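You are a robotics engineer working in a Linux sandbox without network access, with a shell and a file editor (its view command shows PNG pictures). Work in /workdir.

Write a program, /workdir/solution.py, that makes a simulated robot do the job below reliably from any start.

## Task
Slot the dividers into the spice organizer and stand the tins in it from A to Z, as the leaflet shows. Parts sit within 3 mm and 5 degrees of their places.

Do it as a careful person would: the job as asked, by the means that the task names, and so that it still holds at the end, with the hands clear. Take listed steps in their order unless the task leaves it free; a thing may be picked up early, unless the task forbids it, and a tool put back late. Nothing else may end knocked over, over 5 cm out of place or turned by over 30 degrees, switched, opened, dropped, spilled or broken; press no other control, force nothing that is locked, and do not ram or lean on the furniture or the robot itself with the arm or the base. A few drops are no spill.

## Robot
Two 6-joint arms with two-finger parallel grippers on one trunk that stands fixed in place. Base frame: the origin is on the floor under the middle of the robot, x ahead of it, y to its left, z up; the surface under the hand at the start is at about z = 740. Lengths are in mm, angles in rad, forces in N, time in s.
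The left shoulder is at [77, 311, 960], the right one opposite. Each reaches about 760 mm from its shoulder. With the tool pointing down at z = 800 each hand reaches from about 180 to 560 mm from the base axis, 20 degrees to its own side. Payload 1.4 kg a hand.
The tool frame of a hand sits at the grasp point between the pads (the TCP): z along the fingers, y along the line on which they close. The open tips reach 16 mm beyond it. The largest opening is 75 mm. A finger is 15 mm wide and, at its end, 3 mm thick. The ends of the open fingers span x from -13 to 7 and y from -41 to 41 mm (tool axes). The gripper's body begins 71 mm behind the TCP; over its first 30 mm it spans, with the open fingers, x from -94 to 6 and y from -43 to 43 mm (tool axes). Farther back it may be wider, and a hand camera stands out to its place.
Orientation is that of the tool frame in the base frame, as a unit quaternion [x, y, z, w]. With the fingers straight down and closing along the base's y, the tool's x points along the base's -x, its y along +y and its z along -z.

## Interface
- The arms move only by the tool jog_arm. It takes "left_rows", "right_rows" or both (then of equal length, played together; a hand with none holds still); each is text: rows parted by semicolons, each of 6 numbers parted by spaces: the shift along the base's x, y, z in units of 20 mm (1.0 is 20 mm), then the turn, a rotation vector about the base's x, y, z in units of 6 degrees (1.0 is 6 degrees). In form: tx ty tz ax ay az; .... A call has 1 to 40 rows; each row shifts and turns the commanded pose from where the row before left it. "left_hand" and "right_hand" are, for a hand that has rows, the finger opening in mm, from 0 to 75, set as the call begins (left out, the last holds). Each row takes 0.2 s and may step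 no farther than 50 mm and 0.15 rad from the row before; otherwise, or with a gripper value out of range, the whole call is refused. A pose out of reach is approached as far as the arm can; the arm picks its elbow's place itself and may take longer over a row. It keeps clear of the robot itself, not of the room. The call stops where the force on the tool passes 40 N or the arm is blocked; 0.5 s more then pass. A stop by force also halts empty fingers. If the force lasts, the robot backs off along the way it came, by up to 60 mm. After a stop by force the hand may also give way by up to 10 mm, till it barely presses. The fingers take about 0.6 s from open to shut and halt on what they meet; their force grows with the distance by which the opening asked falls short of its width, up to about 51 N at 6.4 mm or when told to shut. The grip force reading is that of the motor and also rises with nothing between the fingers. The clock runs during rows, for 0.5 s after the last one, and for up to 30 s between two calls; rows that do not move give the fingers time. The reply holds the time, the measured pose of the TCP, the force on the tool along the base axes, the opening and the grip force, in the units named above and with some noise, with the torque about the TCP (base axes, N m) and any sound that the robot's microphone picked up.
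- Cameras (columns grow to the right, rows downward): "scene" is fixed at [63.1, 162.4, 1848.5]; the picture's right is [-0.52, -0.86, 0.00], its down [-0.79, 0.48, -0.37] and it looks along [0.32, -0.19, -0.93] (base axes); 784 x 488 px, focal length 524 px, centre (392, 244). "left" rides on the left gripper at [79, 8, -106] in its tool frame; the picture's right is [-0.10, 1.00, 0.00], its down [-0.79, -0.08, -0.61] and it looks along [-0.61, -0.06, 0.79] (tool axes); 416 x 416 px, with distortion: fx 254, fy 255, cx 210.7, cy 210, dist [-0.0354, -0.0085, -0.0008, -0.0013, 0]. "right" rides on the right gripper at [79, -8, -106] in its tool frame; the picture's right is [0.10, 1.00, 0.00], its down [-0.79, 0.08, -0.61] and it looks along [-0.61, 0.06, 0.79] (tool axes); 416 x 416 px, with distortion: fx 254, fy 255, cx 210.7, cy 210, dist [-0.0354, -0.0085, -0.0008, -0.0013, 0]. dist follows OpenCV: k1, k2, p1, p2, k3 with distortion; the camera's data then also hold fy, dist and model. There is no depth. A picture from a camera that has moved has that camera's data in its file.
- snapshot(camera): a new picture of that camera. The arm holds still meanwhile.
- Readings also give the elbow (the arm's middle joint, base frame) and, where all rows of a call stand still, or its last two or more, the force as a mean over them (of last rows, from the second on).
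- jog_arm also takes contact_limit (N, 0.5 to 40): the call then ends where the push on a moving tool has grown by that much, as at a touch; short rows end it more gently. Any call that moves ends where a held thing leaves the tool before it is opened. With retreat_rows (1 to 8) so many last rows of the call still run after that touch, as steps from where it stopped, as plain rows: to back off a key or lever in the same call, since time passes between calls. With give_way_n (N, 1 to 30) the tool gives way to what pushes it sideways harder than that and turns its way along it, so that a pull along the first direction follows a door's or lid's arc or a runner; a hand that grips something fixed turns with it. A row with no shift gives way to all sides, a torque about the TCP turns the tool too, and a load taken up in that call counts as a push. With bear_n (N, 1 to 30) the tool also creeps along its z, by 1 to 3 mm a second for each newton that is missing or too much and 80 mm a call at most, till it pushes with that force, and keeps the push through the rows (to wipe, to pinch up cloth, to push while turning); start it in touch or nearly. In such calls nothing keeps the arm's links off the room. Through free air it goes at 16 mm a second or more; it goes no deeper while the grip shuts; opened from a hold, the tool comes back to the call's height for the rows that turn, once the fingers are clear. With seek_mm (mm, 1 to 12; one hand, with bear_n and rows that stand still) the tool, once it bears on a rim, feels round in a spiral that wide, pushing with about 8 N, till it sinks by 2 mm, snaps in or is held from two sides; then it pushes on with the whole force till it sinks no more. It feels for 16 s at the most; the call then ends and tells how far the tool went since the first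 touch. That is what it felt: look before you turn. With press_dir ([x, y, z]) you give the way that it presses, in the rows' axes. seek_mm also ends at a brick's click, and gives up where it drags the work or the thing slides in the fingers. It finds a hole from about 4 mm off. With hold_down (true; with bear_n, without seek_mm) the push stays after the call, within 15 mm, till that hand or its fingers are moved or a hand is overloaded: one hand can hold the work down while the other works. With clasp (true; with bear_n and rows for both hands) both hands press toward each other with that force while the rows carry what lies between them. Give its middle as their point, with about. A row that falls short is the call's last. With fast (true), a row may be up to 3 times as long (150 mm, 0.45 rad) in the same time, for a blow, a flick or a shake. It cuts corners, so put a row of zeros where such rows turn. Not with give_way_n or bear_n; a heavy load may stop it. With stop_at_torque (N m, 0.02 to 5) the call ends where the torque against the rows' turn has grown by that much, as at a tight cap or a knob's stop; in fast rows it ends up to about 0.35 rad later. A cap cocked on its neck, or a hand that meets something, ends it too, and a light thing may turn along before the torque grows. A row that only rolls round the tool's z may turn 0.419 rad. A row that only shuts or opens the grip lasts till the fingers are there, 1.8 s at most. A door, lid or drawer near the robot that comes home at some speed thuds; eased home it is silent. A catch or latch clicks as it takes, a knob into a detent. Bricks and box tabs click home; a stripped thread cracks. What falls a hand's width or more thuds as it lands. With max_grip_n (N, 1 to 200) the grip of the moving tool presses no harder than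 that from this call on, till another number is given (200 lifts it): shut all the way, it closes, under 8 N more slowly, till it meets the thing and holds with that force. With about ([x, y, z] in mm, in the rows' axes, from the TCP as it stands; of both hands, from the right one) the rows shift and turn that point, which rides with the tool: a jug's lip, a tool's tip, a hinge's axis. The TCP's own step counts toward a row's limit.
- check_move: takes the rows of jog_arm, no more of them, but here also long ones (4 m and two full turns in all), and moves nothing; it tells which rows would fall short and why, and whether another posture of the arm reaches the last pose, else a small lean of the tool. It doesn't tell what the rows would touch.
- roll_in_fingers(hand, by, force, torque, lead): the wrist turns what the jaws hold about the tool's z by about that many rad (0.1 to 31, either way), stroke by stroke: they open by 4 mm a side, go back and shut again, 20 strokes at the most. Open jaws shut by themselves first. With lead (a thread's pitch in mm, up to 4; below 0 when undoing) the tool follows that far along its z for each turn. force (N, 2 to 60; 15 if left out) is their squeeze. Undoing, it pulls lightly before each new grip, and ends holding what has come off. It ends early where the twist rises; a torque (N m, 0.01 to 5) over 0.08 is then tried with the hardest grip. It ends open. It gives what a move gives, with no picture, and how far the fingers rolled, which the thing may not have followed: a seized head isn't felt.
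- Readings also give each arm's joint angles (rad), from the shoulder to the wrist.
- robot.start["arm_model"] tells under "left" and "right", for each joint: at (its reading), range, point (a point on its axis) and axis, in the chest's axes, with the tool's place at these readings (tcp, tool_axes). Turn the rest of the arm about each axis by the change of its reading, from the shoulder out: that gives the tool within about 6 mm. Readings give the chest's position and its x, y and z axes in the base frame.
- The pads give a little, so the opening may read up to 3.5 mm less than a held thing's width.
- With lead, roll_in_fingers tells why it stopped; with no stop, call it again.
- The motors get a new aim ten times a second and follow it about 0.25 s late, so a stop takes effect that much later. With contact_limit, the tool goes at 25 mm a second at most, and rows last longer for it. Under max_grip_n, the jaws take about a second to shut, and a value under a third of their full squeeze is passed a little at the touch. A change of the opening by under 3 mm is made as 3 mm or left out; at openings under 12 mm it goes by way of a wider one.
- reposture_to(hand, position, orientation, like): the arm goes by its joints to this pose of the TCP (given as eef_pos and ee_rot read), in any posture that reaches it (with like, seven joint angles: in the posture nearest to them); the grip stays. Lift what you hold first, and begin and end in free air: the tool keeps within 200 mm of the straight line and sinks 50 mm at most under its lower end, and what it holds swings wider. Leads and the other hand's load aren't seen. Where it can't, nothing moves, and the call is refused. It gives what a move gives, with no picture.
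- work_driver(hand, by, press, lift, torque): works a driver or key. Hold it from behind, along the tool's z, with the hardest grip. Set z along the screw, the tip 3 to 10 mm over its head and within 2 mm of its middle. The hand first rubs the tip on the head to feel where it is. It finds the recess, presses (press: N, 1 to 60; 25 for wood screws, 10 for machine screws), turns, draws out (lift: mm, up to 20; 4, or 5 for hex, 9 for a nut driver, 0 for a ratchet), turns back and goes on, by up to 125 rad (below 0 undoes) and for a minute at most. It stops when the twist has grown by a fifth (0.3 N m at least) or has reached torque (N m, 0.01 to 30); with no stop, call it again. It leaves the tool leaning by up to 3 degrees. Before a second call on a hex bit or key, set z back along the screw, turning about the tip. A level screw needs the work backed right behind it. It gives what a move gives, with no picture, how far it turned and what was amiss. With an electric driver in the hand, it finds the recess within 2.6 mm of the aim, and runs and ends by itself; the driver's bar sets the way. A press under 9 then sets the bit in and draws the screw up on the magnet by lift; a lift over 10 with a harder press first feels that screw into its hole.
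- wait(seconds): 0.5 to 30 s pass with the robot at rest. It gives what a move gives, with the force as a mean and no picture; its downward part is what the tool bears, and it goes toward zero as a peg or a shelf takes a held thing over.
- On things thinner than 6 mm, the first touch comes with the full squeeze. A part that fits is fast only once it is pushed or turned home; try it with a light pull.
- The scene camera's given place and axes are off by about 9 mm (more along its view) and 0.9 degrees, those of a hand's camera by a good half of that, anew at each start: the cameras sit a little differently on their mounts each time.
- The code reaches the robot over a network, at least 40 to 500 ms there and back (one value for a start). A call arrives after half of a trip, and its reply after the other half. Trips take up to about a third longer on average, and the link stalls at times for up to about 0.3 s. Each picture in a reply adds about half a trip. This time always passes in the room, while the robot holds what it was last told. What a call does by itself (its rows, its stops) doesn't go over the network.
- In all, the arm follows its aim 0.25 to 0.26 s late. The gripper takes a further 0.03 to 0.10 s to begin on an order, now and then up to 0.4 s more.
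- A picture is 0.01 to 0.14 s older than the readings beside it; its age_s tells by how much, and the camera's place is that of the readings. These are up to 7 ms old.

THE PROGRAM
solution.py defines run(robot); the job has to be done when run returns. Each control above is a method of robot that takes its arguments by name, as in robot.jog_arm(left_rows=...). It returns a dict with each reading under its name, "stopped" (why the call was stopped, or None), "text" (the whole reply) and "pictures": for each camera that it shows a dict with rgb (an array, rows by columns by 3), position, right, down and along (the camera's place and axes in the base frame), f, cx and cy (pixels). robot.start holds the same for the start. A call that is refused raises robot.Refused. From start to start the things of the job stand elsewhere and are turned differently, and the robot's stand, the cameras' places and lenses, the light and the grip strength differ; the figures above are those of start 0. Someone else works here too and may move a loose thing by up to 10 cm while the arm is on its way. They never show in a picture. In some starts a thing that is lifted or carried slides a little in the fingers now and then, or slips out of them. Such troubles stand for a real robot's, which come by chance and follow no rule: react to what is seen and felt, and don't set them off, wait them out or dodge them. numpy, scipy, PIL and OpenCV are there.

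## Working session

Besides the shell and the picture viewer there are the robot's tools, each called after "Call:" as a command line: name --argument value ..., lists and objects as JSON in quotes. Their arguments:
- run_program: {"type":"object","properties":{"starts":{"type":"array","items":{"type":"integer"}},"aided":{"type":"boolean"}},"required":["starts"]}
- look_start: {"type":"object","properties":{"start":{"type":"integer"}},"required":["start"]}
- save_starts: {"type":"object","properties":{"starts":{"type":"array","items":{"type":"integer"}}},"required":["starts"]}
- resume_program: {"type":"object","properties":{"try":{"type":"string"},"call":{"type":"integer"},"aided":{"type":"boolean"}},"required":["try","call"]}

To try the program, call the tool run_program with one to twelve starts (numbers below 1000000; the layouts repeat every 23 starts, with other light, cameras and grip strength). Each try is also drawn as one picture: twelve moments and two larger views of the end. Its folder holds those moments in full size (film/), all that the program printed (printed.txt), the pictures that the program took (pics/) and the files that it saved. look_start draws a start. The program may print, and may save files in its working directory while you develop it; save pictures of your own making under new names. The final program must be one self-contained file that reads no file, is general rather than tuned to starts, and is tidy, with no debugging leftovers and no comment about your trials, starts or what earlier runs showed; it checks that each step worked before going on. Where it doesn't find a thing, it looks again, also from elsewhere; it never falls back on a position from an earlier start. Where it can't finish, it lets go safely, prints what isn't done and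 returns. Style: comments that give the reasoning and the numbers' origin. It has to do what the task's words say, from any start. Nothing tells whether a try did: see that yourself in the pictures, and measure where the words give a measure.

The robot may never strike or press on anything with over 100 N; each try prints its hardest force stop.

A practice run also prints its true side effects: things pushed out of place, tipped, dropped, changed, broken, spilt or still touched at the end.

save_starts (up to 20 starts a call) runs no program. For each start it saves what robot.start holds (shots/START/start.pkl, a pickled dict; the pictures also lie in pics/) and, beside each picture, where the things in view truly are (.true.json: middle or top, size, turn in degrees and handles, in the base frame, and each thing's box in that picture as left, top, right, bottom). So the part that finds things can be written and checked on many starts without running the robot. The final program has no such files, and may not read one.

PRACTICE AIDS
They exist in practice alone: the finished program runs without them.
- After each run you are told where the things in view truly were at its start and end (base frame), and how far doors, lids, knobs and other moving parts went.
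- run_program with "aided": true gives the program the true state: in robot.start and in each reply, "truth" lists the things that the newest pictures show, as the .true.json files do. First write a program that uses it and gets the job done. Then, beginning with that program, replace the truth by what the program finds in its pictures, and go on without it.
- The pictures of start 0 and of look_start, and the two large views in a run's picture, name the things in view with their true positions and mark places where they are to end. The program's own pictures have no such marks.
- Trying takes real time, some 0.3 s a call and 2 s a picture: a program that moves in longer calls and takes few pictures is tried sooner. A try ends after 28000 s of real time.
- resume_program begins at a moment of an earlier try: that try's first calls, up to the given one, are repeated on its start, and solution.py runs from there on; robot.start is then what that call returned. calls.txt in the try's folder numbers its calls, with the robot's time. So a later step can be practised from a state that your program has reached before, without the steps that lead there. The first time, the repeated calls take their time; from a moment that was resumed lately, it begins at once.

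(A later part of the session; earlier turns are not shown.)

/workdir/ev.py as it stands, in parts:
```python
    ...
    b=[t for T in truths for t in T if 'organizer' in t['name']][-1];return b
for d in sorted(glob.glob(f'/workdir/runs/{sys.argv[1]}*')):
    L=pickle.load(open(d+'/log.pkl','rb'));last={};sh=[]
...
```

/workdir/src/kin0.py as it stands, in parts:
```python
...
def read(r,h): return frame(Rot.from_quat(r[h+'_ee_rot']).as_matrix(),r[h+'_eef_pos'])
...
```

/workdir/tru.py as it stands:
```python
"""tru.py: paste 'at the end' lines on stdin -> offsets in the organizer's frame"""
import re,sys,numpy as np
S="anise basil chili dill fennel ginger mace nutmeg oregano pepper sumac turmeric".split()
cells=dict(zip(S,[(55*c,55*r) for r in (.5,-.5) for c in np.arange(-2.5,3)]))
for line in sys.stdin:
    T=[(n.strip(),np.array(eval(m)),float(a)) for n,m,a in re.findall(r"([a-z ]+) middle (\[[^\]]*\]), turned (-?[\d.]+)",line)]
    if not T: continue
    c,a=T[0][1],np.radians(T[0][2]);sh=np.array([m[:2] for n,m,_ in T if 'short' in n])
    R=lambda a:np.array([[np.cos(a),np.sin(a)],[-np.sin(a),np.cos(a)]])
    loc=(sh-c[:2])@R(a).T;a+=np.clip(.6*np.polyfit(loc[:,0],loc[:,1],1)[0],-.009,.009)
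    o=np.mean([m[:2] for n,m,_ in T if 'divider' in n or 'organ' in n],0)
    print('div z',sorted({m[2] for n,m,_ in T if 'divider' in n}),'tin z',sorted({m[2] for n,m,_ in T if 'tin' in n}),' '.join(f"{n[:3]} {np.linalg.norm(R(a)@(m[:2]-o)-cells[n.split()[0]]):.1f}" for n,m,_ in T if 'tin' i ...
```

View /workdir/runs/052_start106/film.png

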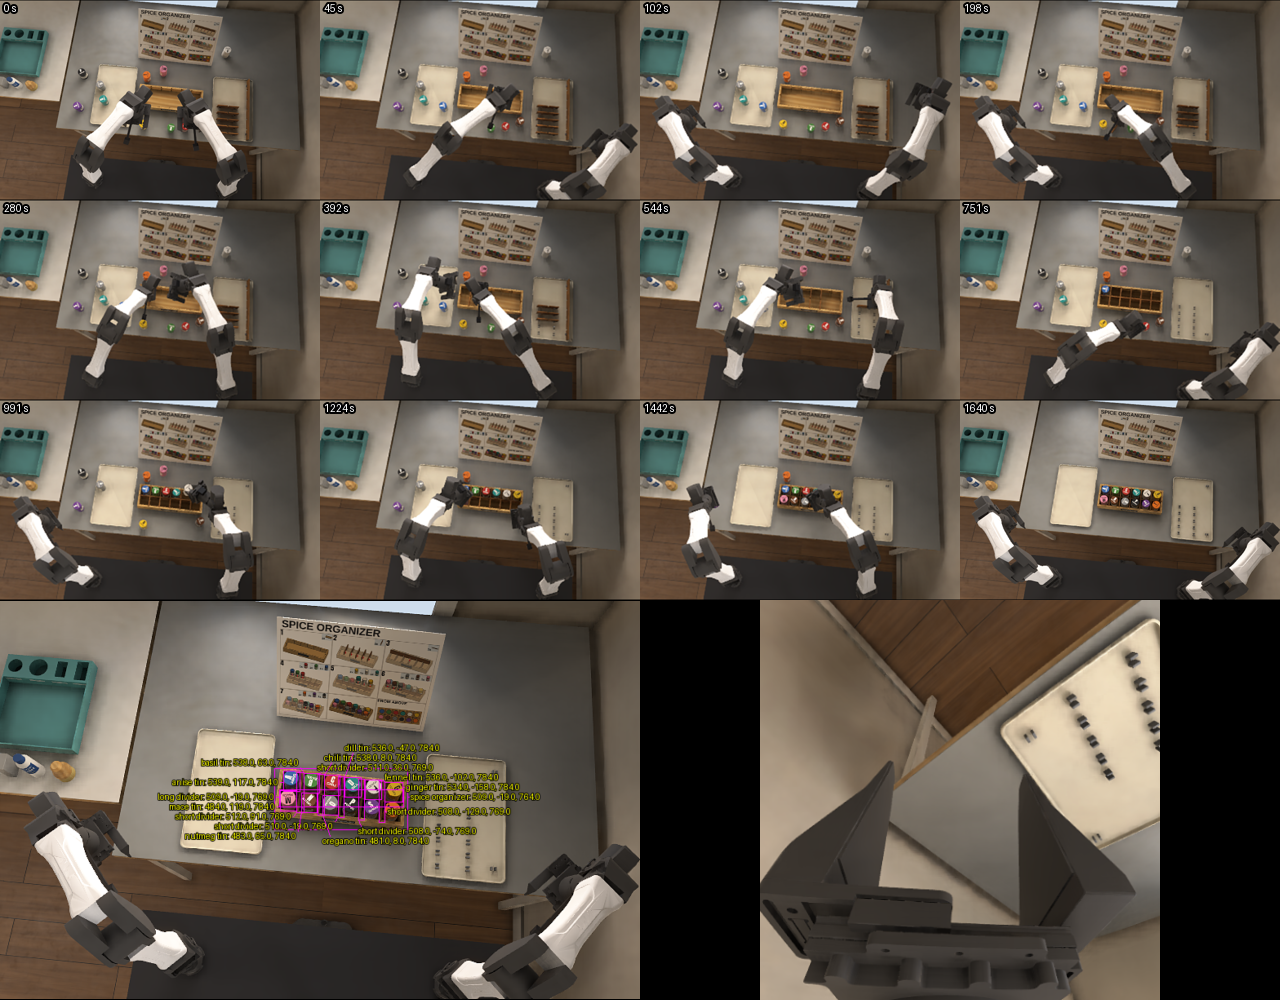

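```bash
cd /workdir && python3 tru.py <<'EOF'
spice organizer middle [366.0, -115.0, 764.0], turned -141.0 degrees; short divider middle [452.0, -47.0, 769.0], turned 129.0 degrees; short divider middle [409.0, -81.0, 769.0], turned -51.0 degrees; short divider middle [366.0, -116.0, 769.0], turned -51.0 degrees; short divider middle [323.0, -150.0, 769.0], turned -51.0 degrees; short divider middle [280.0, -185.0, 769.0], turned -51.0 degrees; long divider middle [366.0, -115.0, 769.0], turned 39.0 degrees; anise tin middle [490.0, -51.0, 784.0], turned -152.0 degrees; basil tin middle [446.0, -85.0, 784.0], turned -107.0 degrees; chili tin middle [405.0, -121.0, 784.0], turned -121.0 degrees; dill tin middle [362.0, -156.0, 784.0], turned -87.0 degrees; fennel tin middle [318.0, -188.0, 784.0], turned 6.0 degrees; ginger tin middle [276.0, -224.0, 784.0], turned 86.0 degrees; mace tin middle [456.0, -7.0, 784.0], turned -36.0 degrees; nutmeg tin middle [412.0, -42.0, 784.0], turned 24.0 degrees; oregano tin middle [369.0, -77.0, 784.0], turned -180.0 degrees
spice organizer middle [509.0, -19.0, 764.0], turned -91.0 degrees; short divider middle [512.0, 91.0, 769.0], turned -1.0 degrees; short divider middle [511.0, 36.0, 769.0], turned -1.0 degrees; short divider middle [510.0, -19.0, 769.0], turned -1.0 degrees; short divider middle [508.0, -74.0, 769.0], turned -1.0 degrees; short divider middle [508.0, -129.0, 769.0], turned -1.0 degrees; long divider middle [509.0, -19.0, 769.0], turned 89.0 degrees; anise tin middle [539.0, 117.0, 784.0], turned -12.0 degrees; basil tin middle [538.0, 63.0, 784.0], turned 80.0 degrees; chili tin middle [538.0, 8.0, 784.0], turned -102.0 degrees; dill tin middle [536.0, -47.0, 784.0], turned -39.0 degrees; fennel tin middle [536.0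, -102.0, 784.0], turned 135.0 degrees; ginger tin middle [534.0, -158.0, 784.0], turned -146.0 degrees; mace tin middle [484.0, 119.0, 784.0], turned 100.0 degrees; nutmeg tin middle [483.0, 65.0, 784.0], turned -126.0 degrees; oregano tin middle [481.0, 8.0, 784.0], turned 152.0 degrees
spice organizer middle [541.0, -37.0, 764.0], turned -98.0 degrees; short divider middle [556.0, 72.0, 769.0], turned 172.0 degrees; short divider middle [548.0, 17.0, 769.0], turned -8.0 degrees; short divider middle [541.0, -37.0, 769.0], turned -8.0 degrees; short divider middle [533.0, -91.0, 769.0], turned -8.0 degrees; short divider middle [526.0, -146.0, 769.0], turned -8.0 degrees; long divider middle [541.0, -37.0, 769.0], turned 82.0 degrees; anise tin middle [586.0, 95.0, 784.0], turned -29.0 degrees; basil tin middle [579.0, 42.0, 784.0], turned 41.0 degrees; chili tin middle [571.0, -13.0, 784.0], turned -18.0 degrees; dill tin middle [565.0, -69.0, 784.0], turned -90.0 degrees; fennel tin middle [556.0, -121.0, 784.0], turned 33.0 degrees; ginger tin middle [549.0, -177.0, 784.0], turned 142.0 degrees; mace tin middle [531.0, 104.0, 784.0], turned -137.0 degrees; nutmeg tin middle [524.0, 49.0, 784.0], turned 154.0 degrees; oregano tin middle [517.0, -7.0, 784.0], turned 50.0 degrees
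spice organizer middle [459.0, -194.0, 764.0], turned -91.0 degrees; short divider middle [462.0, -84.0, 769.0], turned -1.0 degrees; short divider middle [460.0, -139.0, 769.0], turned -2.0 degrees; short divider middle [459.0, -194.0, 769.0], turned -1.0 degrees; short divider middle [458.0, -249.0, 769.0], turned -2.0 degrees; short divider middle [456.0, -304.0, 769.0], turned -2.0 degrees; long divider middle [459.0, -195.0, 769.0], turned 89.0 degrees; anise tin middle [490.0, -59.0, 784.0], turned -157.0 degrees; basil tin middle [488.0, -113.0, 784.0], turned 59.0 degrees; chili tin middle [488.0, -168.0, 784.0], turned -18.0 degrees; dill tin middle [485.0, -223.0, 784.0], turned -10.0 degrees; fennel tin middle [485.0, -278.0, 784.0], turned -81.0 degrees; ginger tin middle [483.0, -334.0, 784.0], turned -136.0 degrees; mace tin middle [434.0, -56.0, 784.0], turned 157.0 degrees; nutmeg tin middle [433.0, -111.0, 784.0], turned 93.0 degrees; oregano tin middle [431.0, -167.0, 784.0], turned -37.0 degrees
EOF
grep -B7 -A6 "TROUBLE" runs/052_start106/log.txt | cut -c1-170; grep -B5 -A5 TROUBLE runs/052_start118/log.txt | cut -c1-170
```

```text
div z [np.float64(769.0)] tin z [np.float64(784.0)] ani 0.4 bas 1.5 chi 1.3 dil 1.8 fen 1.2 gin 0.8 mac 0.9 nut 1.1 ore 1.2
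div z [np.float64(769.0)] tin z [np.float64(784.0)] ani 1.2 bas 0.6 chi 0.4 dil 0.5 fen 0.5 gin 1.1 mac 0.7 nut 1.2 ore 1.9
div z [np.float64(769.0)] tin z [np.float64(784.0)] ani 1.1 bas 1.2 chi 1.0 dil 1.2 fen 1.7 gin 0.2 mac 1.8 nut 1.1 ore 1.1
div z [np.float64(769.0)] tin z [np.float64(784.0)] ani 1.8 bas 0.8 chi 1.2 dil 1.2 fen 0.8 gin 1.8 mac 0.6 nut 0.3 ore 1.5
RESULT short divider 0 True
CHECKPOINT 107 short divider pic 41 t 282
PLAN short divider right lean 30 x 0.0 roll 0 cost 2.8 True [ 381.42 -329.83]
   fit Partly 41 0.54 76 [ 0.27 -1.8   0.86 -0.33  0.1  -0.46]
   filled 0.9542712805406103
   fit Partly 42 0.5 87 [-1.65  0.7   0.58 -0.32 -0.3   0.25]
   filled 0.396549502286044
TROUBLE the short divider is not where it was
   fit DividerShape 44 0.52 127 [ 0.43 -0.67 -0.15 -0.03 -0.01  0.04]
   fit DividerShape 45 0.55 158 [-1.12 -2.15 -0.15 -0.03 -0.01  0.14]
   fit DividerShape 43 0.82 226 [-1.83  0.8  -0.28 -0.12 -0.    0.02]
  bar 0.84 0.55 True 0.0 [ 486.38 -438.17  743.85] 0
   fit DividerShape 44 0.75 129 [ 0.31 -1.69  0.27  0.02  0.01  0.83]
   fit DividerShape 45 0.59 103 [-0.61 -0.39 -0.56  0.01  0.01  0.54]
--
   fit BoxShape 139 0.49 264 [-2.99  0.04 -0.26 -0.34  0.01  0.2 ]
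   inbox 139 0.57 47
RESULT dill tin 0 [-0.06  0.29]
CHECKPOINT 403 fennel tin pic 140 t 940
PLAN fennel tin right lean 69 x 0.0 roll 0 cost 10.7 True [ 798.34 -310.84]
  SEEN fennel tin [ 802.85 -312.32  738.36] vote 0.78 other 0.06 5
   sight 141 0.66 26 [-1.55 -0.4  -0.87  0.05 -0.25  0.  ]
TROUBLE the fennel tin is harder to reach than it seemed
PLAN fennel tin right lean 69 x 4.0 roll 0 cost 18.3 True [ 804.39 -311.92]
  SEEN fennel tin [ 802.81 -308.18  738.96] vote 0.79 other 0.06 4
   sight 143 0.71 15 [ 1.12  3.33 -0.94  0.04  0.01  0.  ]
   sight 144 0.49 48 [-3.31 -0.42 -0.38  0.03 -0.01 -0.  ]
  at grasp [ 1.56 -0.8  -1.83 -0.    0.05  0.1 ]
  held 145 0.42 35 [ 1.42 -0.21  0.66 -0.2   0.68  0.  ]
--
   inbox 150 0.58 49
RESULT ginger tin 0 [ 0.8  -1.01]
CHECKPOINT 451 mace tin pic 151 t 1052
PLAN mace tin left lean 50 x 0.0 roll 0 cost 7.2 True [653.51  32.35]
  SEEN mace tin [655.79  31.13 738.34] vote 0.79 other 0.01 3
   sight 152 0.49 47 [ 0.2  -2.64 -1.03  0.11 -0.12  0.  ]
   sight 153 0.09 9 [-3.51  0.77  5.61 -0.02 -0.04 -0.  ]
TROUBLE the mace tin is not where it was
  SEEN mace tin [653.27  36.45 742.  ] vote 0.75 other 0.01 6
PLAN mace tin right lean 69 x 0.0 roll 0 cost 7.6 True [653.27  36.45]
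  SEEN mace tin [656.47  35.96 739.08] vote 0.57 other 0.01 3
   sight 158 0.29 6 [ 2.09 -3.42 -4.4   0.05  0.02 -0.  ]
   sight 159 0.4 41 [-0.31  3.07  3.54 -0.23 -0.11  0.  ]
  at grasp [ 3.83  2.96  2.56 -0.25 -0.14  0.08]
  held 160 0.46 36 [-0.23  0.16  0.92  0.21  0.29  0.  ]
   fit BoxShape 160 0.27 1 [-0.16  0.01  0.11  0.    0.02  0.  ]
TROUBLE the organizer is not where it was
   fit BoxShape 161 0.55 268 [ 3.58  7.46  0.28 -0.02  0.06  0.68]
PLAN mace tin right lean 69 x 0.0 roll 0 cost 6.2 True [655.48  34.46]
  held 162 0.43 33 [ 0.48  0.1  -0.    0.21  0.74  0.  ]
   fit BoxShape 162 0.81 40 [-1.38 -2.54  0.21 -0.09 -0.07  0.21]
  entry [-2.01 -0.07 -0.84]
  entry [-0.53 -0.78 -0.22]
   inbox 162 0.49 40
RESULT pepper tin 1 [-0.53 -0.29]
CHECKPOINT 548 sumac tin pic 163 t 1159
PLAN sumac tin right lean 25 x 0.0 roll 0 cost 2.1 True [369.16 109.72]
  SEEN sumac tin [368.92 126.41 741.45] vote 0.7 other 0.0 17
TROUBLE the sumac tin is not where it was
PLAN sumac tin right lean 30 x 0.0 roll 0 cost 2.6 True [368.92 126.41]
  SEEN sumac tin [369.89 125.5  741.8 ] vote 0.8 other 0.0 1
   sight 164 0.52 62 [-0.25 -0.09 -0.32 -0.11  0.04  0.  ]
   sight 165 0.52 61 [ 0.56  0.17  0.57 -0.1   0.08  0.  ]
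  at grasp [-0.39 -0.2   0.3  -0.32  0.07 -0.15]
```

```bash
cd /workdir && sed -n 140,402p m/c_vision.py; python3 mkfinal.py; python3 - <<'EOF'
import re
s=open('/workdir/solution.py').read()
print(len(s), [m for m in re.findall(r"\bopen\(|pickle|truth|import \w+|print\(",s)])
print(re.findall(r"\n\n\n\n|[ \t]+\n",s)[:5])
EOF
```

```text
class Fit:
    pose: np.ndarray             # of the thing, in the camera's frame
    information: np.ndarray      # of a twist in the thing's frame, for edge errors of one pixel
    support: float               # how many edge samples were found where the pose has them
    share: float                 # the same as a share of those that should be seen


def scan_edges(picture, where, shape, reach):
    """For the shape's visible edges: the edge strength across each, and how a twist moves each in the picture."""
    edges = shape.edges(inverse(where)[:3, 3])
    points = apply(where, edges[:, 0])
    pixels = picture.project(points)
    along, inward = (picture.project(apply(where, edges[:, 0] + 0.5 * edges[:, k])) - pixels for k in (1, 2))
    length = np.linalg.norm(along, axis=1)
    keep = picture.shows(pixels) & (points[:, 2] > 20) & (length > 0.08)
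    offsets = np.arange(-reach - 1, reach + 1.01, 0.5)
    if not keep.any():
        return offsets[2:-2], np.zeros((0, len(offsets) - 4)), np.zeros((0, 6))
    points, pixels, along = points[keep], pixels[keep], along[keep] / length[keep, None]
    normals = along[:, ::-1] * [-1, 1]
    normals *= np.sign((inward[keep] * normals).sum(1))[:, None]
    lines = pixels[:, None] + offsets[:, None] * normals[:, None]
    profiles = sum(picture.sample(lines + k * along[:, None]) for k in (-1, 0, 1)) / 3
    strength = shape.strength(profiles) * picture.shows(lines[:, 2:-2], border=1)
    slope = normals * picture.focal / points[:, 2:]
    slope = np.c_[slope, -(slope * points[:, :2]).sum(1) / points[:, 2]] @ where[:3, :3]
    return offsets[2:-2], strength, np.c_[slope, np.cross(edges[keep, 0], slope)]


def search_edges(picture, where, shape, spread, reach=26, tries=1200):
    """The random twist from the spread that lays the shape best on edges, by narrowing draws."""
    offsets, strength, motion = scan_edges(picture, where, shape, reach)
    random = np.random.default_rng(0)
    draws = random.normal(size=(tries, spread.shape[1]))
    for blur in (4, 3, 2, 1.5, 1):
        smooth = gaussian_filter1d(np.minimum(strength, 1.5), 2 * blur, axis=1, mode="constant") * blur
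        at = np.clip(np.rint(2 * (draws @ (motion @ spread).T + reach)).astype(int), 0, len(offsets) - 1)
        score = smooth[np.arange(len(smooth)), at].sum(1) - 0.3 * (draws ** 2).sum(1)
        best = draws[np.argsort(-score)[:40]]
        scatter = random.normal(size=(tries, 40)) @ (best - best.mean(0)) / np.sqrt(80)
        draws = np.vstack([best, best[random.integers(0, 40, tries)] + scatter])
    return best[0]


def fit_edges(picture, guess, shape, spread, search=False, reaches=(6, 4, 3, 2, 2)):
    """Lay a shape on the picture's edges. The columns of spread are the twists of one standard deviation."""
    state = search_edges(picture, guess, shape, spread) if search else np.zeros(spread.shape[1])
    for reach in reaches:
        offsets, strength, motion = scan_edges(picture, guess @ from_twist(spread @ state), shape, reach)
        before, middle, after = strength[:, :-2], strength[:, 1:-1], strength[:, 2:]
        peaks = middle * ((middle > before) & (middle >= after))
        pick = np.arange(len(peaks)), (peaks * np.exp(-(offsets[1:-1] / reach) ** 2)).argmax(1)
        curve = np.minimum(before[pick] - 2 * middle[pick] + after[pick], -1e-6)
        found = offsets[1:-1][pick[1]] + np.clip(0.25 * (before[pick] - after[pick]) / curve, -0.5, 0.5)
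        trust, slopes, step = np.minimum(peaks[pick], 1) ** 2, motion @ spread, np.zeros_like(state)
        for k in range(8):
            weights = trust / (1 + ((found - slopes @ step) / max(0.5 * reach * 0.75 ** k, 0.6)) ** 2) ** 2
            step = np.linalg.solve(slopes.T @ (slopes * weights[:, None]) + np.eye(len(state)),
                                   slopes.T @ (weights * found) - state)
        state = state + step
    return Fit(guess @ from_twist(spread @ state), motion.T @ (motion * weights[:, None]), weights.sum(),
               weights.sum() / max(len(weights), 1))


def spread_of(shift, turn_degrees):
    return np.diag(np.r_[np.broadcast_to(shift, 3), np.broadcast_to(turn_degrees, 3) * DEG])


def colour_ratios(rgb):
    """log(red / green) and log(green / blue): they tell a colour whatever its shading."""
    logs = np.log(np.asarray(rgb, np.float32) + 6)
    return logs[..., :2] - logs[..., 1:]


# ---------------------------------------------------------------- the shapes that are fitted

class FingerShape:
    """The outline of both fingers in the tool frame."""

    def __init__(self, opening):
        lines = []
        for side in (1, -1):
            for outline, inward in ((FINGER_OUTER[:3], (0, -side, 0)), (FINGER_INNER, (0, side, 0)),
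                                    (FINGER_TIP, (0, 0, -1))):
                corners = on_finger(outline, opening, side)
                lines += [(a, b, inward) for a, b in zip(corners, corners[1:])]
        self.samples = along_lines(lines, 2.8)

    def edges(self, eye):
        return self.samples

    @staticmethod
    def strength(profiles):
        return np.maximum(-steps_in(profiles.mean(2)), 0) / brightness_of(profiles) / 0.2


class BoxShape:
    """The organizer's rim, grooves and foot; contents are blocks that may hide them."""

    def __init__(self, contents=()):
        self.blocks, lines = [((*-BOX_HALF, BOX_FEET), (*BOX_HALF, BOX_FLOOR)), *contents], []
        for (low, high), axis in product(contents, (0, 1)):
            if high[axis] - low[axis] < 3 * DIVIDER_HALF:        # a divider: its upper edges count too
                inward = np.eye(3)[axis]
                start, across = np.r_[low[:2], high[2]], inward * (high - low)
                lines += [(start, high - across, inward), (start + across, high, -inward)]
        for axis, side in product((0, 1), (1, -1)):
            def at(along, out, z):
                return np.array([along, side * out, z] if axis else [side * out, along, z])

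            def block(a, b):
                return np.minimum(a, b), np.maximum(a, b)

            outer, end = BOX_HALF[axis], BOX_HALF[1 - axis]
            back, inner = outer - BOX_WALL, outer - BOX_WALL - GROOVE_DEPTH
            self.blocks.append(block(at(-end, back, BOX_FEET), at(end, outer, BOX_RIM)))
            lines += [(at(-end, outer, BOX_RIM), at(end, outer, BOX_RIM), at(0, -1, 0)),
                      (at(-end, outer, BOX_FEET), at(end, outer, BOX_FEET), (0, 0, 1))]
            grooves = GROOVES if axis else np.zeros(1)
            corner = end - BOX_WALL - GROOVE_DEPTH
            for a, b in zip([-corner, *grooves + GROOVE_HALF], [*grooves - GROOVE_HALF, corner]):
                self.blocks.append(block(at(a, inner, BOX_FEET), at(b, back + 1, BOX_RIM)))
                lines.append((at(a, inner, BOX_RIM), at(b, inner, BOX_RIM), at(0, 1, 0)))
            for groove, way in product(grooves, (1, -1)):
                lip = at(groove + way * GROOVE_HALF, inner, BOX_RIM)
                lines += [(lip, lip + at(0, GROOVE_DEPTH, 0), at(way, 0, 0)), (lip, lip - [0, 0, 36], at(way, 0, 0))]
        for x, y in product((1, -1), (1, -1)):
            lines.append(((*BOX_HALF * [x, y], BOX_FEET), (*BOX_HALF * [x, y], BOX_RIM), (-x, -y, 0)))
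        self.samples = along_lines(lines, 4.0)

    def edges(self, eye):
        return self.samples[~hidden_by(self.blocks, eye, self.samples[:, 0])]

    @staticmethod
    def strength(profiles):
        """Wood is redder than what lies around it, and its lit faces more so than its shaded ones."""
        return np.maximum(steps_in(profiles[..., 0] - 0.75 * profiles[..., 2]), 0) / brightness_of(profiles) / 0.2


class DividerShape:
    """A divider's upper face and its outline: short ones are notched from above, the long one from below."""
    height, rounding = DIVIDER_HEIGHT, 0.0

    def __init__(self, long):
        half = LONG_HALF if long else SHORT_HALF
        self.half = np.array([half, DIVIDER_HALF])
        notches = GROOVES if long else np.zeros(1)
        pieces = list(zip([-half, *notches + NOTCH_HALF], [*notches - NOTCH_HALF, half]))
        middle, top, t = DIVIDER_HEIGHT / 2, DIVIDER_HEIGHT, DIVIDER_HALF
        self.notches, self.notch_heights = notches, np.array([5, 9, 13]) + (0 if long else 22)
        spans = [(a, b, 0, middle) if long else (a, b, middle, top) for a, b in pieces]
        spans.append((-half, half, middle, top) if long else (-half, half, 0, middle))
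        self.blocks = [((a, -t, low), (b, t, high)) for a, b, low, high in spans]
        self.core = np.array([(x, 0, z) for a, b in pieces for x in np.arange(a + 5, b - 4, 5) for z in (15, 25, 35)])
        upper, upper_ends, outline = [], [], []
        for (a, b), s in product([(-half, half)] if long else pieces, (1, -1)):
            upper += [((a, s * t, top), (b, s * t, top), (0, -s, 0))]
            upper_ends += [((b if s > 0 else a, -t, top), (b if s > 0 else a, t, top), (-s, 0, 0))]
        for (a, b), s in product(pieces if long else [(-half, half)], (1, -1)):
            outline += [((a, s * t, 0), (b, s * t, 0), (0, -s, 1))]
        for e, s in product((1, -1), (1, -1)):
            outline += [((e * half, s * t, 0), (e * half, s * t, top), (-e, -s, 0))]
            outline += [((x + e * NOTCH_HALF, s * t, 0 if long else middle),
                         (x + e * NOTCH_HALF, s * t, middle if long else top), (e, -s, 0)) for x in notches]
        lower_ends = [((e * half, -t, 0), (e * half, t, 0), (-e, 0, 1)) for e in (1, -1)]
        # Seen end on, only the short edges tell the place along its length, so they are sampled closely.
        self.upper = np.vstack([along_lines(upper, 3.0), along_lines(upper_ends, 0.4)])
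        self.outline = np.vstack([along_lines(outline, 3.0), along_lines(lower_ends, 0.4)])

    def edges(self, eye):
        # An edge is part of the outline where just one of its two faces is turned to the eye.
        facing = ((eye - self.outline[:, 0]) * self.outline[:, 2] < 0).sum(1)
        samples = np.vstack([self.upper, self.outline[facing == 1]])
        return samples[~hidden_by(self.blocks, eye, samples[:, 0])]

    @staticmethod
    def strength(profiles):
        """The dividers' wood has more red for its green than the tray, the fingers or the organizer.
        Between its own faces, and before other dividers, only the brightness changes."""
        redder = np.maximum(steps_in(profiles[..., 0] - 1.3 * profiles[..., 1]), 0) / 0.12
        return (redder + np.abs(steps_in(profiles.mean(2))) / 0.4) / brightness_of(profiles)

    @staticmethod
    def likeness(rgb):
        """Red wood: the first colour ratio is 0.36 and the second 0.43; the organizer has 0.24 and 0.44 or more."""
        first, second = np.moveaxis(colour_ratios(rgb), -1, 0)
        return np.clip((first - 0.4 * second - 0.08) / 0.06, 0, 1) * np.clip((second - 0.6 * first) / 0.08, 0, 1)


def ring(radius, z, angles):
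    return np.stack(np.broadcast_arrays(radius * np.cos(angles), radius * np.sin(angles), z), -1)


class TinShape:
    """A tin's outline, and the rim of the end that faces the eye. Both rims are bevelled."""
    half, height, rounding = np.full(2, TIN_RADIUS), TIN_HEIGHT, TIN_RADIUS
    RADIUS, BEVEL = TIN_RADIUS - 0.35, 1.7       # as the edges appear in close pictures
    ROUND = np.arange(0, 360, 10) * DEG

    def edges(self, eye):
        toward, grazing = np.arctan2(eye[1], eye[0]), np.arccos(min(1, self.RADIUS / np.hypot(*eye[:2])))
        samples, near = [], np.abs(wrapped(self.ROUND - toward)) < grazing
        for z, up in ((TIN_HEIGHT, 1), (0.0, -1)):
            angles = self.ROUND if (eye[2] - z) * up > 0 else self.ROUND[near]
            outward, along = ring(1, 0, angles), ring(1, 0, angles + np.pi / 2)
            core = ring(self.RADIUS - self.BEVEL, z - up * self.BEVEL, angles)
            # On the outline the bevel is seen edge-on; elsewhere its middle makes the edge.
            slant, normals = (outward + [0, 0, up]) / np.sqrt(2), np.cross(along, eye - core)
            normals /= np.linalg.norm(normals, axis=1, keepdims=True)
            fit = (normals * slant).sum(1, keepdims=True)
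            normals = np.where(np.abs(fit) > np.sqrt(0.5), normals * np.sign(fit), slant)
            samples.append(np.stack([core + self.BEVEL * normals, along, -outward], 1))
        for angle in (toward - grazing, toward + grazing) if grazing else ():
            samples.append([[ring(self.RADIUS, z, angle), (0, 0, 1), ring(-1, 0, angle)] for z in np.arange(4, 68, 4.0)])
        return np.vstack(samples)

    @staticmethod
    def strength(profiles):
        """Tins come in all colours, so any change counts."""
        return np.linalg.norm(steps_in(profiles), axis=2) / brightness_of(profiles) / 0.25


class NearTinShape(TinShape):
    """From near by the seam under the lid and the label's edges show too, and would otherwise be taken for rims."""
    RINGS = ((52.7, 17), (41.7, 9), (15.6, 9))       # the height and the number of samples of each

    def edges(self, eye):
        samples = [super().edges(eye)]
        for z, count in self.RINGS:
            angles = np.arctan2(eye[1], eye[0]) + np.linspace(-60, 60, count) * DEG
            samples.append(np.stack([ring(TIN_RADIUS, z, angles), ring(1, 0, angles + np.pi / 2), ring(0, 1, angles)], 1))
        return np.vstack(samples)

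    @staticmethod
    def strength(profiles):
        """Highest on a step, and on the middle of a thin line."""
        lines = np.linalg.norm(2 * profiles[:, 2:-2] - profiles[:, 4:] - profiles[:, :-4], axis=2)
        return np.hypot(TinShape.strength(profiles), 1.3 * lines / brightness_of(profiles) / 0.25)


class LeafletShape:
    """An A3 sheet that leans back on a stand. Its frame lies at the middle of its lower edge, x into the stand."""
    HALF, HEIGHT, LEAN = 210.0, 297.0, turn("y", 30 * DEG)
    strength = staticmethod(TinShape.strength)

    def edges(self, eye):
        left, up = np.array([0, self.HALF, 0]), self.HEIGHT * self.LEAN[:3, 2]
        return along_lines([(-left, left, up), (left, left + up, -left), (-left, up - left, left)], 8.0)


@dataclass
class Partly:
    """What is left to see of a shape behind blocks. The pose is that of the shape in the blocks' frame."""
    shape: object
    blocks: list
    pose: np.ndarray

    def edges(self, eye):
        samples = self.shape.edges(eye)
        return samples[~hidden_by(self.blocks, apply(self.pose, eye), apply(self.pose, samples[:, 0]))]

    def strength(self, profiles):
        return self.shape.strength(profiles)
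unused top []
unused in edges {'eye'}
unused in edges {'eye'}
long [] lines 2601
134879 ['import suppress', 'import copy', 'import dataclass', 'import product', 'import cv2', 'import numpy', 'import gaussian_filter1d', 'import linear_sum_assignment', 'import Rotation', 'print(', 'print(', 'print(', 'print(', 'print(']
[]
```

Call:
run_program --starts '[138,139,140,142,143]' --aided false

```text
start 138: the program ran to its end; ended at 1352 s after 632 calls; force stops 0; side effects: none; picture: runs/053_start138/film.png
truly, at the start (base frame, mm): spice organizer middle [408.0, -143.0, 764.0], turned 99.0 degrees; short divider middle [307.0, -440.0, 764.0], turned -90.0 degrees; short divider middle [343.0, -440.0, 764.0], turned -90.0 degrees; short divider middle [379.0, -440.0, 764.0], turned -90.0 degrees; short divider middle [415.0, -440.0, 764.0], turned -90.0 degrees; short divider middle [451.0, -440.0, 764.0], turned -90.0 degrees; long divider middle [449.0, -548.0, 764.0], turned 0.0 degrees; anise tin middle [682.0, 105.0, 775.0], turned 100.0 degrees; basil tin middle [567.0, 232.0, 779.0], turned -173.0 degrees; chili tin middle [563.0, -414.0, 779.0], turned 144.0 degrees; dill tin middle [417.0, 188.0, 779.0], turned 39.0 degrees; fennel tin middle [564.0, -478.0, 779.0], turned -171.0 degrees; ginger tin middle [312.0, 164.0, 779.0], turned -142.0 degrees; mace tin middle [572.0, -181.0, 775.0], turned -56.0 degrees; nutmeg tin middle [584.0, -336.0, 775.0], turned 97.0 degrees; oregano tin middle [566.0, 397.0, 775.0], turned 159.0 degrees
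truly, at the end (base frame, mm): spice organizer middle [408.0, -143.0, 764.0], turned 98.0 degrees; short divider middle [392.0, -33.0, 769.0], turned 8.0 degrees; short divider middle [400.0, -88.0, 769.0], turned 8.0 degrees; short divider middle [408.0, -142.0, 769.0], turned 8.0 degrees; short divider middle [416.0, -197.0, 769.0], turned 8.0 degrees; short divider middle [424.0, -251.0, 769.0], turned 9.0 degrees; long divider middle [408.0, -142.0, 769.0], turned 98.0 degrees; anise tin middle [401.0, -283.0, 784.0], turned 83.0 degrees; basil tin middle [394.0, -228.0, 784.0], turned 166.0 degrees; chili tin middle [385.0, -174.0, 784.0], turned 160.0 degrees; dill tin middle [376.0, -120.0, 784.0], turned 17.0 degrees; fennel tin middle [369.0, -65.0, 784.0], turned 175.0 degrees; ginger tin middle [360.0, -10.0, 784.0], turned -156.0 degrees; mace tin middle [456.0, -276.0, 784.0], turned -100.0 degrees; nutmeg tin middle [447.0, -220.0, 784.0], turned 74.0 degrees; oregano tin middle [440.0, -165.0, 784.0], turned 86.0 degrees
All dividers and tins are in. The mace tin is farthest from its place, by 1.5 mm.

start 139: the program ran to its end; ended at 3051 s after 1397 calls; force stops 13, the hardest at 51 N; side effects: spices long is still touched; picture: runs/053_start139/film.png
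truly, at the start (base frame, mm): spice organizer middle [471.0, -120.0, 764.0], turned -91.0 degrees; short divider middle [324.0, -418.0, 764.0], turned -93.0 degrees; short divider middle [360.0, -420.0, 764.0], turned -93.0 degrees; short divider middle [396.0, -421.0, 764.0], turned -93.0 degrees; short divider middle [432.0, -423.0, 764.0], turned -93.0 degrees; short divider middle [468.0, -425.0, 764.0], turned -93.0 degrees; long divider middle [461.0, -533.0, 764.0], turned -3.0 degrees; anise tin middle [585.0, -107.0, 775.0], turned -18.0 degrees; basil tin middle [348.0, 11.0, 775.0], turned -172.0 degrees; chili tin middle [527.0, -444.0, 779.0], turned 38.0 degrees; dill tin middle [423.0, 218.0, 779.0], turned -139.0 degrees; fennel tin middle [617.0, -184.0, 775.0], turned -153.0 degrees; ginger tin middle [320.0, -203.0, 775.0], turned 3.0 degrees; mace tin middle [750.0, 296.0, 775.0], turned 179.0 degrees; nutmeg tin middle [421.0, -627.0, 775.0], turned 80.0 degrees; oregano tin middle [561.0, 345.0, 775.0], turned 46.0 degrees
truly, at the end (base frame, mm): spice organizer middle [394.0, -247.0, 772.0], turned -122.0 degrees; short divider middle [438.0, -144.0, 778.0], turned -57.0 degrees; short divider middle [423.0, -200.0, 774.0], turned -32.0 degrees; short divider middle [394.0, -246.0, 777.0], turned -32.0 degrees; short divider middle [372.0, -288.0, 782.0], turned -32.0 degrees; short divider middle [336.0, -339.0, 781.0], turned -32.0 degrees; long divider middle [244.0, -488.0, 935.0], turned -44.0 degrees; anise tin middle [585.0, -107.0, 775.0], turned -18.0 degrees; basil tin middle [348.0, 11.0, 775.0], turned -172.0 degrees; chili tin middle [529.0, -444.0, 779.0], turned 38.0 degrees; dill tin middle [423.0, 218.0, 779.0],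 turned -139.0 degrees; fennel tin middle [617.0, -184.0, 775.0], turned -153.0 degrees; ginger tin middle [320.0, -203.0, 775.0], turned 3.0 degrees; mace tin middle [750.0, 296.0, 775.0], turned 179.0 degrees; nutmeg tin middle [433.0, -615.0, 775.0], turned 79.0 degrees; oregano tin middle [561.0, 345.0, 775.0], turned 46.0 degrees
the short divider does not go in
the organizer is not where it was
the long divider does not go in
neither arm can bring the long divider to its place
the long divider is not in
the long divider does not go in
the organizer is not where it was
neither arm can bring the long divider to its place
the long divider is not in
the long divider does not go in
neither arm can bring the long divider to its place
the long divider is not in
the organizer is not where it was
neither arm can bring the long divider to its place
the long divider is not in
the long divider is not where it was
there is no free way for the left arm
the fingers missed the long divider
the long divider slipped out of the fingers
the long divider is not in
the long divider does not go in
the organizer is not where it was
neither arm can bring the long divider to its place
the long divider is not in
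neither arm can bring the long divider to its place
the long divider is not in
Not done: long divider, anise tin, basil tin, chili tin, dill tin, fennel tin, ginger tin, mace tin, nutmeg tin, oregano tin, pepper tin, sumac tin, turmeric tin

start 140: the program ran to its end; ended at 1234 s after 604 calls; force stops 0; side effects: none; picture: runs/053_start140/film.png
truly, at the start (base frame, mm): spice organizer middle [469.0, -76.0, 764.0], turned -103.0 degrees; short divider middle [376.0, -389.0, 764.0], turned -90.0 degrees; short divider middle [412.0, -389.0, 764.0], turned -90.0 degrees; short divider middle [448.0, -389.0, 764.0], turned -90.0 degrees; short divider middle [484.0, -388.0, 764.0], turned -90.0 degrees; short divider middle [520.0, -388.0, 764.0], turned -90.0 degrees; long divider middle [519.0, -496.0, 764.0], turned 0.0 degrees; anise tin middle [431.0, 370.0, 775.0], turned -12.0 degrees; basil tin middle [419.0, 157.0, 779.0], turned -71.0 degrees; chili tin middle [491.0, -591.0, 775.0], turned 47.0 degrees; dill tin middle [472.0, 240.0, 779.0], turned -38.0 degrees; fennel tin middle [669.0, -230.0, 775.0], turned -123.0 degrees; ginger tin middle [598.0, 412.0, 775.0], turned 162.0 degrees; mace tin middle [411.0, 445.0, 775.0], turned 162.0 degrees; nutmeg tin middle [613.0, -452.0, 779.0], turned -41.0 degrees; oregano tin middle [630.0, -65.0, 775.0], turned 89.0 degrees
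truly, at the end (base frame, mm): spice organizer middle [468.0, -76.0, 764.0], turned -103.0 degrees; short divider middle [494.0, 31.0, 769.0], turned -13.0 degrees; short divider middle [481.0, -22.0, 769.0], turned -13.0 degrees; short divider middle [468.0, -76.0, 769.0], turned -13.0 degrees; short divider middle [455.0, -129.0, 769.0], turned -13.0 degrees; short divider middle [442.0, -183.0, 769.0], turned -13.0 degrees; long divider middle [468.0, -76.0, 769.0], turned 77.0 degrees; anise tin middle [526.0, 51.0, 784.0], turned -93.0 degrees; basil tin middle [515.0, -3.0, 784.0], turned -92.0 degrees; chili tin middle [500.0, -56.0, 784.0], turned 116.0 degrees; dill tin middle [488.0, -109.0, 784.0], turned -44.0 degrees; fennel tin middle [477.0, -162.0, 784.0], turned -99.0 degrees; ginger tin middle [463.0, -218.0, 784.0], turned 118.0 degrees; mace tin middle [474.0, 63.0, 784.0], turned 81.0 degrees; nutmeg tin middle [461.0, 11.0, 784.0], turned 5.0 degrees; oregano tin middle [448.0, -43.0, 784.0], turned 76.0 degrees
the organizer is not where it was
All dividers and tins are in. The sumac tin is farthest from its place, by 1.6 mm.

start 142: the program ran to its end; ended at 1829 s after 674 calls; force stops 0; side effects: none; picture: runs/053_start142/film.png
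truly, at the start (base frame, mm): spice organizer middle [431.0, -103.0, 764.0], turned 81.0 degrees; short divider middle [320.0, -390.0, 764.0], turned -90.0 degrees; short divider middle [356.0, -390.0, 764.0], turned -90.0 degrees; short divider middle [392.0, -390.0, 764.0], turned -90.0 degrees; short divider middle [428.0, -390.0, 764.0], turned -90.0 degrees; short divider middle [464.0, -390.0, 764.0], turned -90.0 degrees; long divider middle [462.0, -498.0, 764.0], turned 0.0 degrees; anise tin middle [369.0, 284.0, 779.0], turned -118.0 degrees; basil tin middle [595.0, -92.0, 775.0], turned -18.0 degrees; chili tin middle [548.0, -333.0, 779.0], turned -135.0 degrees; dill tin middle [503.0, 240.0, 779.0], turned 123.0 degrees; fennel tin middle [583.0, -567.0, 775.0], turned 173.0 degrees; ginger tin middle [356.0, 407.0, 775.0], turned 148.0 degrees; mace tin middle [289.0, -130.0, 775.0], turned -152.0 degrees; nutmeg tin middle [504.0, -651.0, 775.0], turned -77.0 degrees; oregano tin middle [430.0, 143.0, 779.0], turned 26.0 degrees
truly, at the end (base frame, mm): spice organizer middle [430.0, -103.0, 764.0], turned 80.0 degrees; short divider middle [448.0, 5.0, 769.0], turned -10.0 degrees; short divider middle [439.0, -49.0, 769.0], turned -10.0 degrees; short divider middle [430.0, -103.0, 769.0], turned -10.0 degrees; short divider middle [421.0, -157.0, 769.0], turned -10.0 degrees; short divider middle [411.0, -212.0, 769.0], turned -10.0 degrees; long divider middle [429.0, -104.0, 769.0], turned 80.0 degrees; anise tin middle [379.0, -233.0, 784.0], turned 157.0 degrees; basil tin middle [389.0, -180.0, 784.0], turned -95.0 degrees; chili tin middle [397.0, -125.0, 784.0], turned -100.0 degrees; dill tin middle [408.0, -72.0, 784.0], turned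 75.0 degrees; fennel tin middle [415.0, -17.0, 784.0], turned -107.0 degrees; ginger tin middle [426.0, 37.0, 784.0], turned 47.0 degrees; mace tin middle [434.0, -245.0, 784.0], turned -140.0 degrees; nutmeg tin middle [443.0, -190.0, 784.0], turned -42.0 degrees; oregano tin middle [451.0, -134.0, 784.0], turned 2.0 degrees
the pepper tin is not where it was
All dividers and tins are in. The anise tin is farthest from its place, by 1.7 mm.

start 143: the program ran to its end; ended at 1409 s after 619 calls; force stops 0; side effects: none; picture: runs/053_start143/film.png
truly, at the start (base frame, mm): spice organizer middle [411.0, -56.0, 764.0], turned -41.0 degrees; short divider middle [260.0, -364.0, 764.0], turned -88.0 degrees; short divider middle [296.0, -363.0, 764.0], turned -88.0 degrees; short divider middle [332.0, -362.0, 764.0], turned -88.0 degrees; short divider middle [368.0, -361.0, 764.0], turned -88.0 degrees; short divider middle [404.0, -360.0, 764.0], turned -88.0 degrees; long divider middle [405.0, -468.0, 764.0], turned 2.0 degrees; anise tin middle [667.0, 407.0, 775.0], turned -120.0 degrees; basil tin middle [302.0, 218.0, 779.0], turned -91.0 degrees; chili tin middle [329.0, -524.0, 775.0], turned -4.0 degrees; dill tin middle [412.0, 290.0, 779.0], turned -67.0 degrees; fennel tin middle [532.0, -414.0, 779.0], turned 147.0 degrees; ginger tin middle [526.0, 455.0, 775.0], turned -66.0 degrees; mace tin middle [369.0, 204.0, 779.0], turned 35.0 degrees; nutmeg tin middle [481.0, -347.0, 779.0], turned 180.0 degrees; oregano tin middle [294.0, 341.0, 779.0], turned -107.0 degrees
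truly, at the end (base frame, mm): spice organizer middle [411.0, -56.0, 764.0], turned -41.0 degrees; short divider middle [328.0, 16.0, 769.0], turned 49.0 degrees; short divider middle [370.0, -20.0, 769.0], turned 49.0 degrees; short divider middle [411.0, -56.0, 769.0], turned 49.0 degrees; short divider middle [453.0, -91.0, 769.0], turned 49.0 degrees; short divider middle [494.0, -128.0, 769.0], turned 49.0 degrees; long divider middle [411.0, -55.0, 769.0], turned -41.0 degrees; anise tin middle [326.0, 54.0, 784.0], turned 148.0 degrees; basil tin middle [366.0, 19.0, 784.0], turned -105.0 degrees; chili tin middle [410.0, -16.0, 784.0], turned 44.0 degrees; dill tin middle [450.0, -52.0, 784.0], turned -63.0 degrees; fennel tin middle [491.0, -89.0, 784.0], turned 158.0 degrees; ginger tin middle [533.0, -126.0, 784.0], turned -115.0 degrees; mace tin middle [289.0, 15.0, 784.0], turned -22.0 degrees; nutmeg tin middle [330.0, -22.0, 784.0], turned -106.0 degrees; oregano tin middle [371.0, -58.0, 784.0], turned 115.0 degrees
the pepper tin slipped out of the fingers
All dividers and tins are in. The chili tin is farthest from its place, by 1.7 mm.
```

View /workdir/runs/053_start139/film.png

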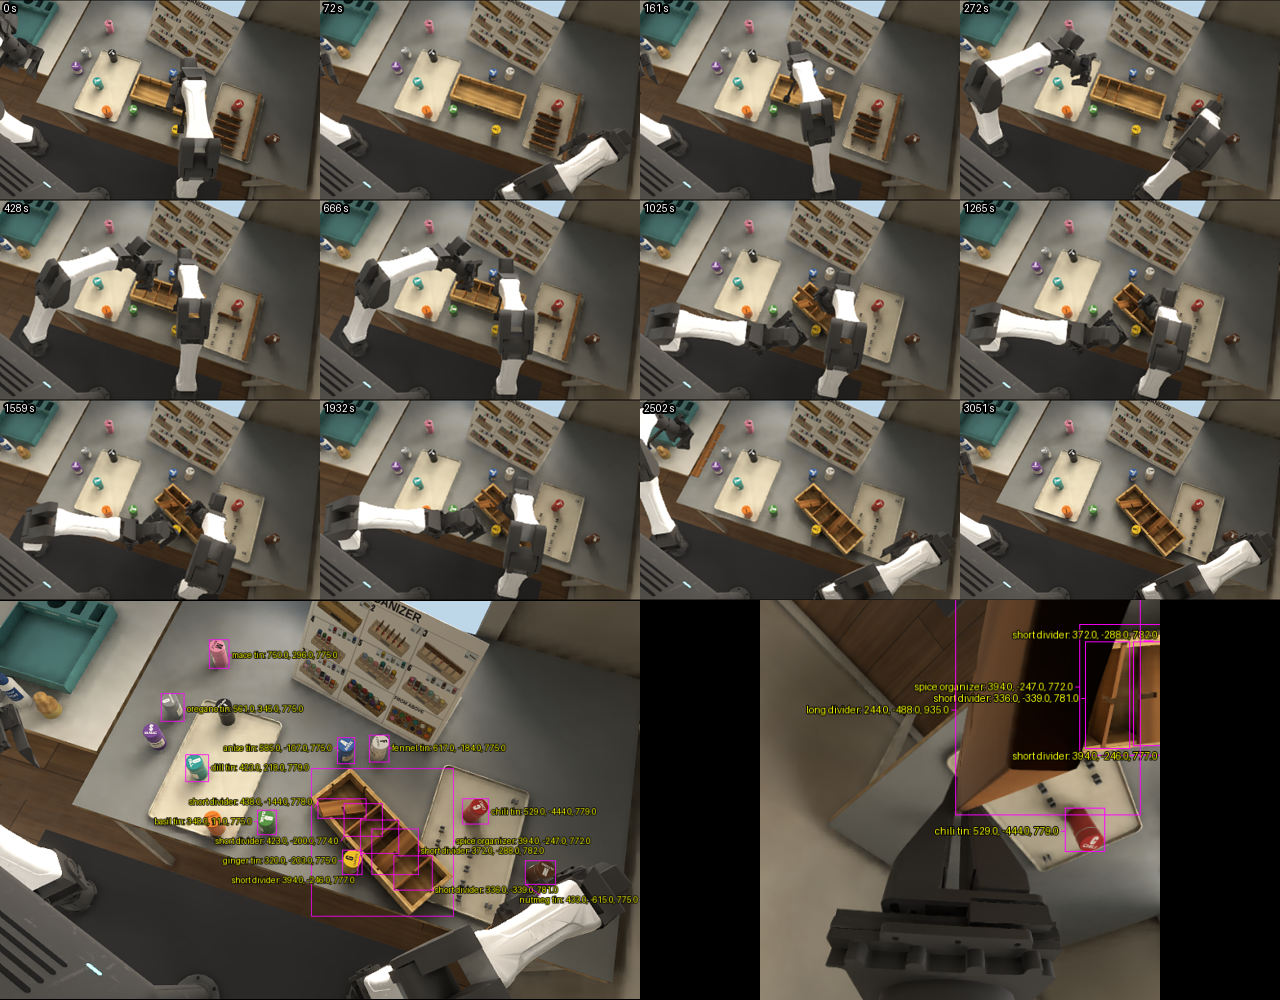

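```bash
cd /workdir && ls runs/053_start139 && ls runs/053_start139/pics | wc -l && ls runs/053_start139/pics | head -8 && head -5 runs/053_start139/calls.txt | cut -c1-400 && grep -n -i "stop\|force" runs/053_start139/calls.txt | cut -c1-200 | head -20; cat runs/053_start139/pics/$(ls runs/053_start139/pics | grep json | sed -n 30p) | head -c 900
```

```text
calls.txt
film
film.png
pics
printed.txt
solution.py
1026
000_left.json
000_left.png
000_right.json
000_right.png
000_scene.json
000_scene.png
004_left.json
004_left.png
1 4.2 s jog_arm
2 7.1 s jog_arm
3 7.3 s snapshot
4 11.6 s jog_arm
5 11.8 s snapshot
{"position": [324.2, -306.6, 930.7], "right": [0.9997, 0.0251, -0.0076], "down": [0.0203, -0.5558, 0.831], "along": [0.0167, -0.8309, -0.5561], "f": 254.0, "cx": 210.7, "cy": 210.0, "fy": 255.0, "dist": [-0.0354, -0.0085, -0.0008, -0.0013, 0], "model": "radial", "age_s": 0.134}
```

```bash
cd /workdir && cat > t90.py <<'EOF'
"""t90.py RUN first last [hand] : contact sheet of a run's own pictures"""
import sys,glob,cv2,numpy as np,os
d=glob.glob(f'/workdir/runs/{sys.argv[1]}*')[0];a,b=int(sys.argv[2]),int(sys.argv[3]);h=sys.argv[4] if len(sys.argv)>4 else ''
s=float(os.environ.get('S',.5));n=int(os.environ.get('N',8))
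F=sorted(glob.glob(d+f'/pics/*_{h}*.png'),key=lambda f:int(os.path.basename(f).split('_')[0]))
F=[f for f in F if a<=int(os.path.basename(f).split('_')[0])<=b and 'scene' not in f]
ims=[]
for f in F:
    im=cv2.resize(cv2.imread(f),None,fx=s,fy=s,interpolation=cv2.INTER_AREA if s<1 else cv2.INTER_CUBIC);t=os.path.basename(f)[:-4]
    cv2.putText(im,t,(3,14),0,.45,(0,0,0),3);cv2.putText(im,t,(3,14),0,.45,(0,255,255),1);ims.append(im)
while len(ims)%n: ims.append(np.zeros_like(ims[0]))
cv2.imwrite('/workdir/v/s.png',np.vstack([np.hstack(ims[i:i+n]) for i in range(0,len(ims),n)]));print(len(F))
EOF
awk '$2>380 && $2<1030' runs/053_start139/calls.txt | sed -n '1p;$p'; awk '$2>660' runs/053_start139/calls.txt | head -1;  S=0.45 N=9 python3 t90.py 053_start139 140 440 left
```

```text
181 381.8 s jog_arm
518 1025.2 s jog_arm
348 665.6 s jog_arm
59
```

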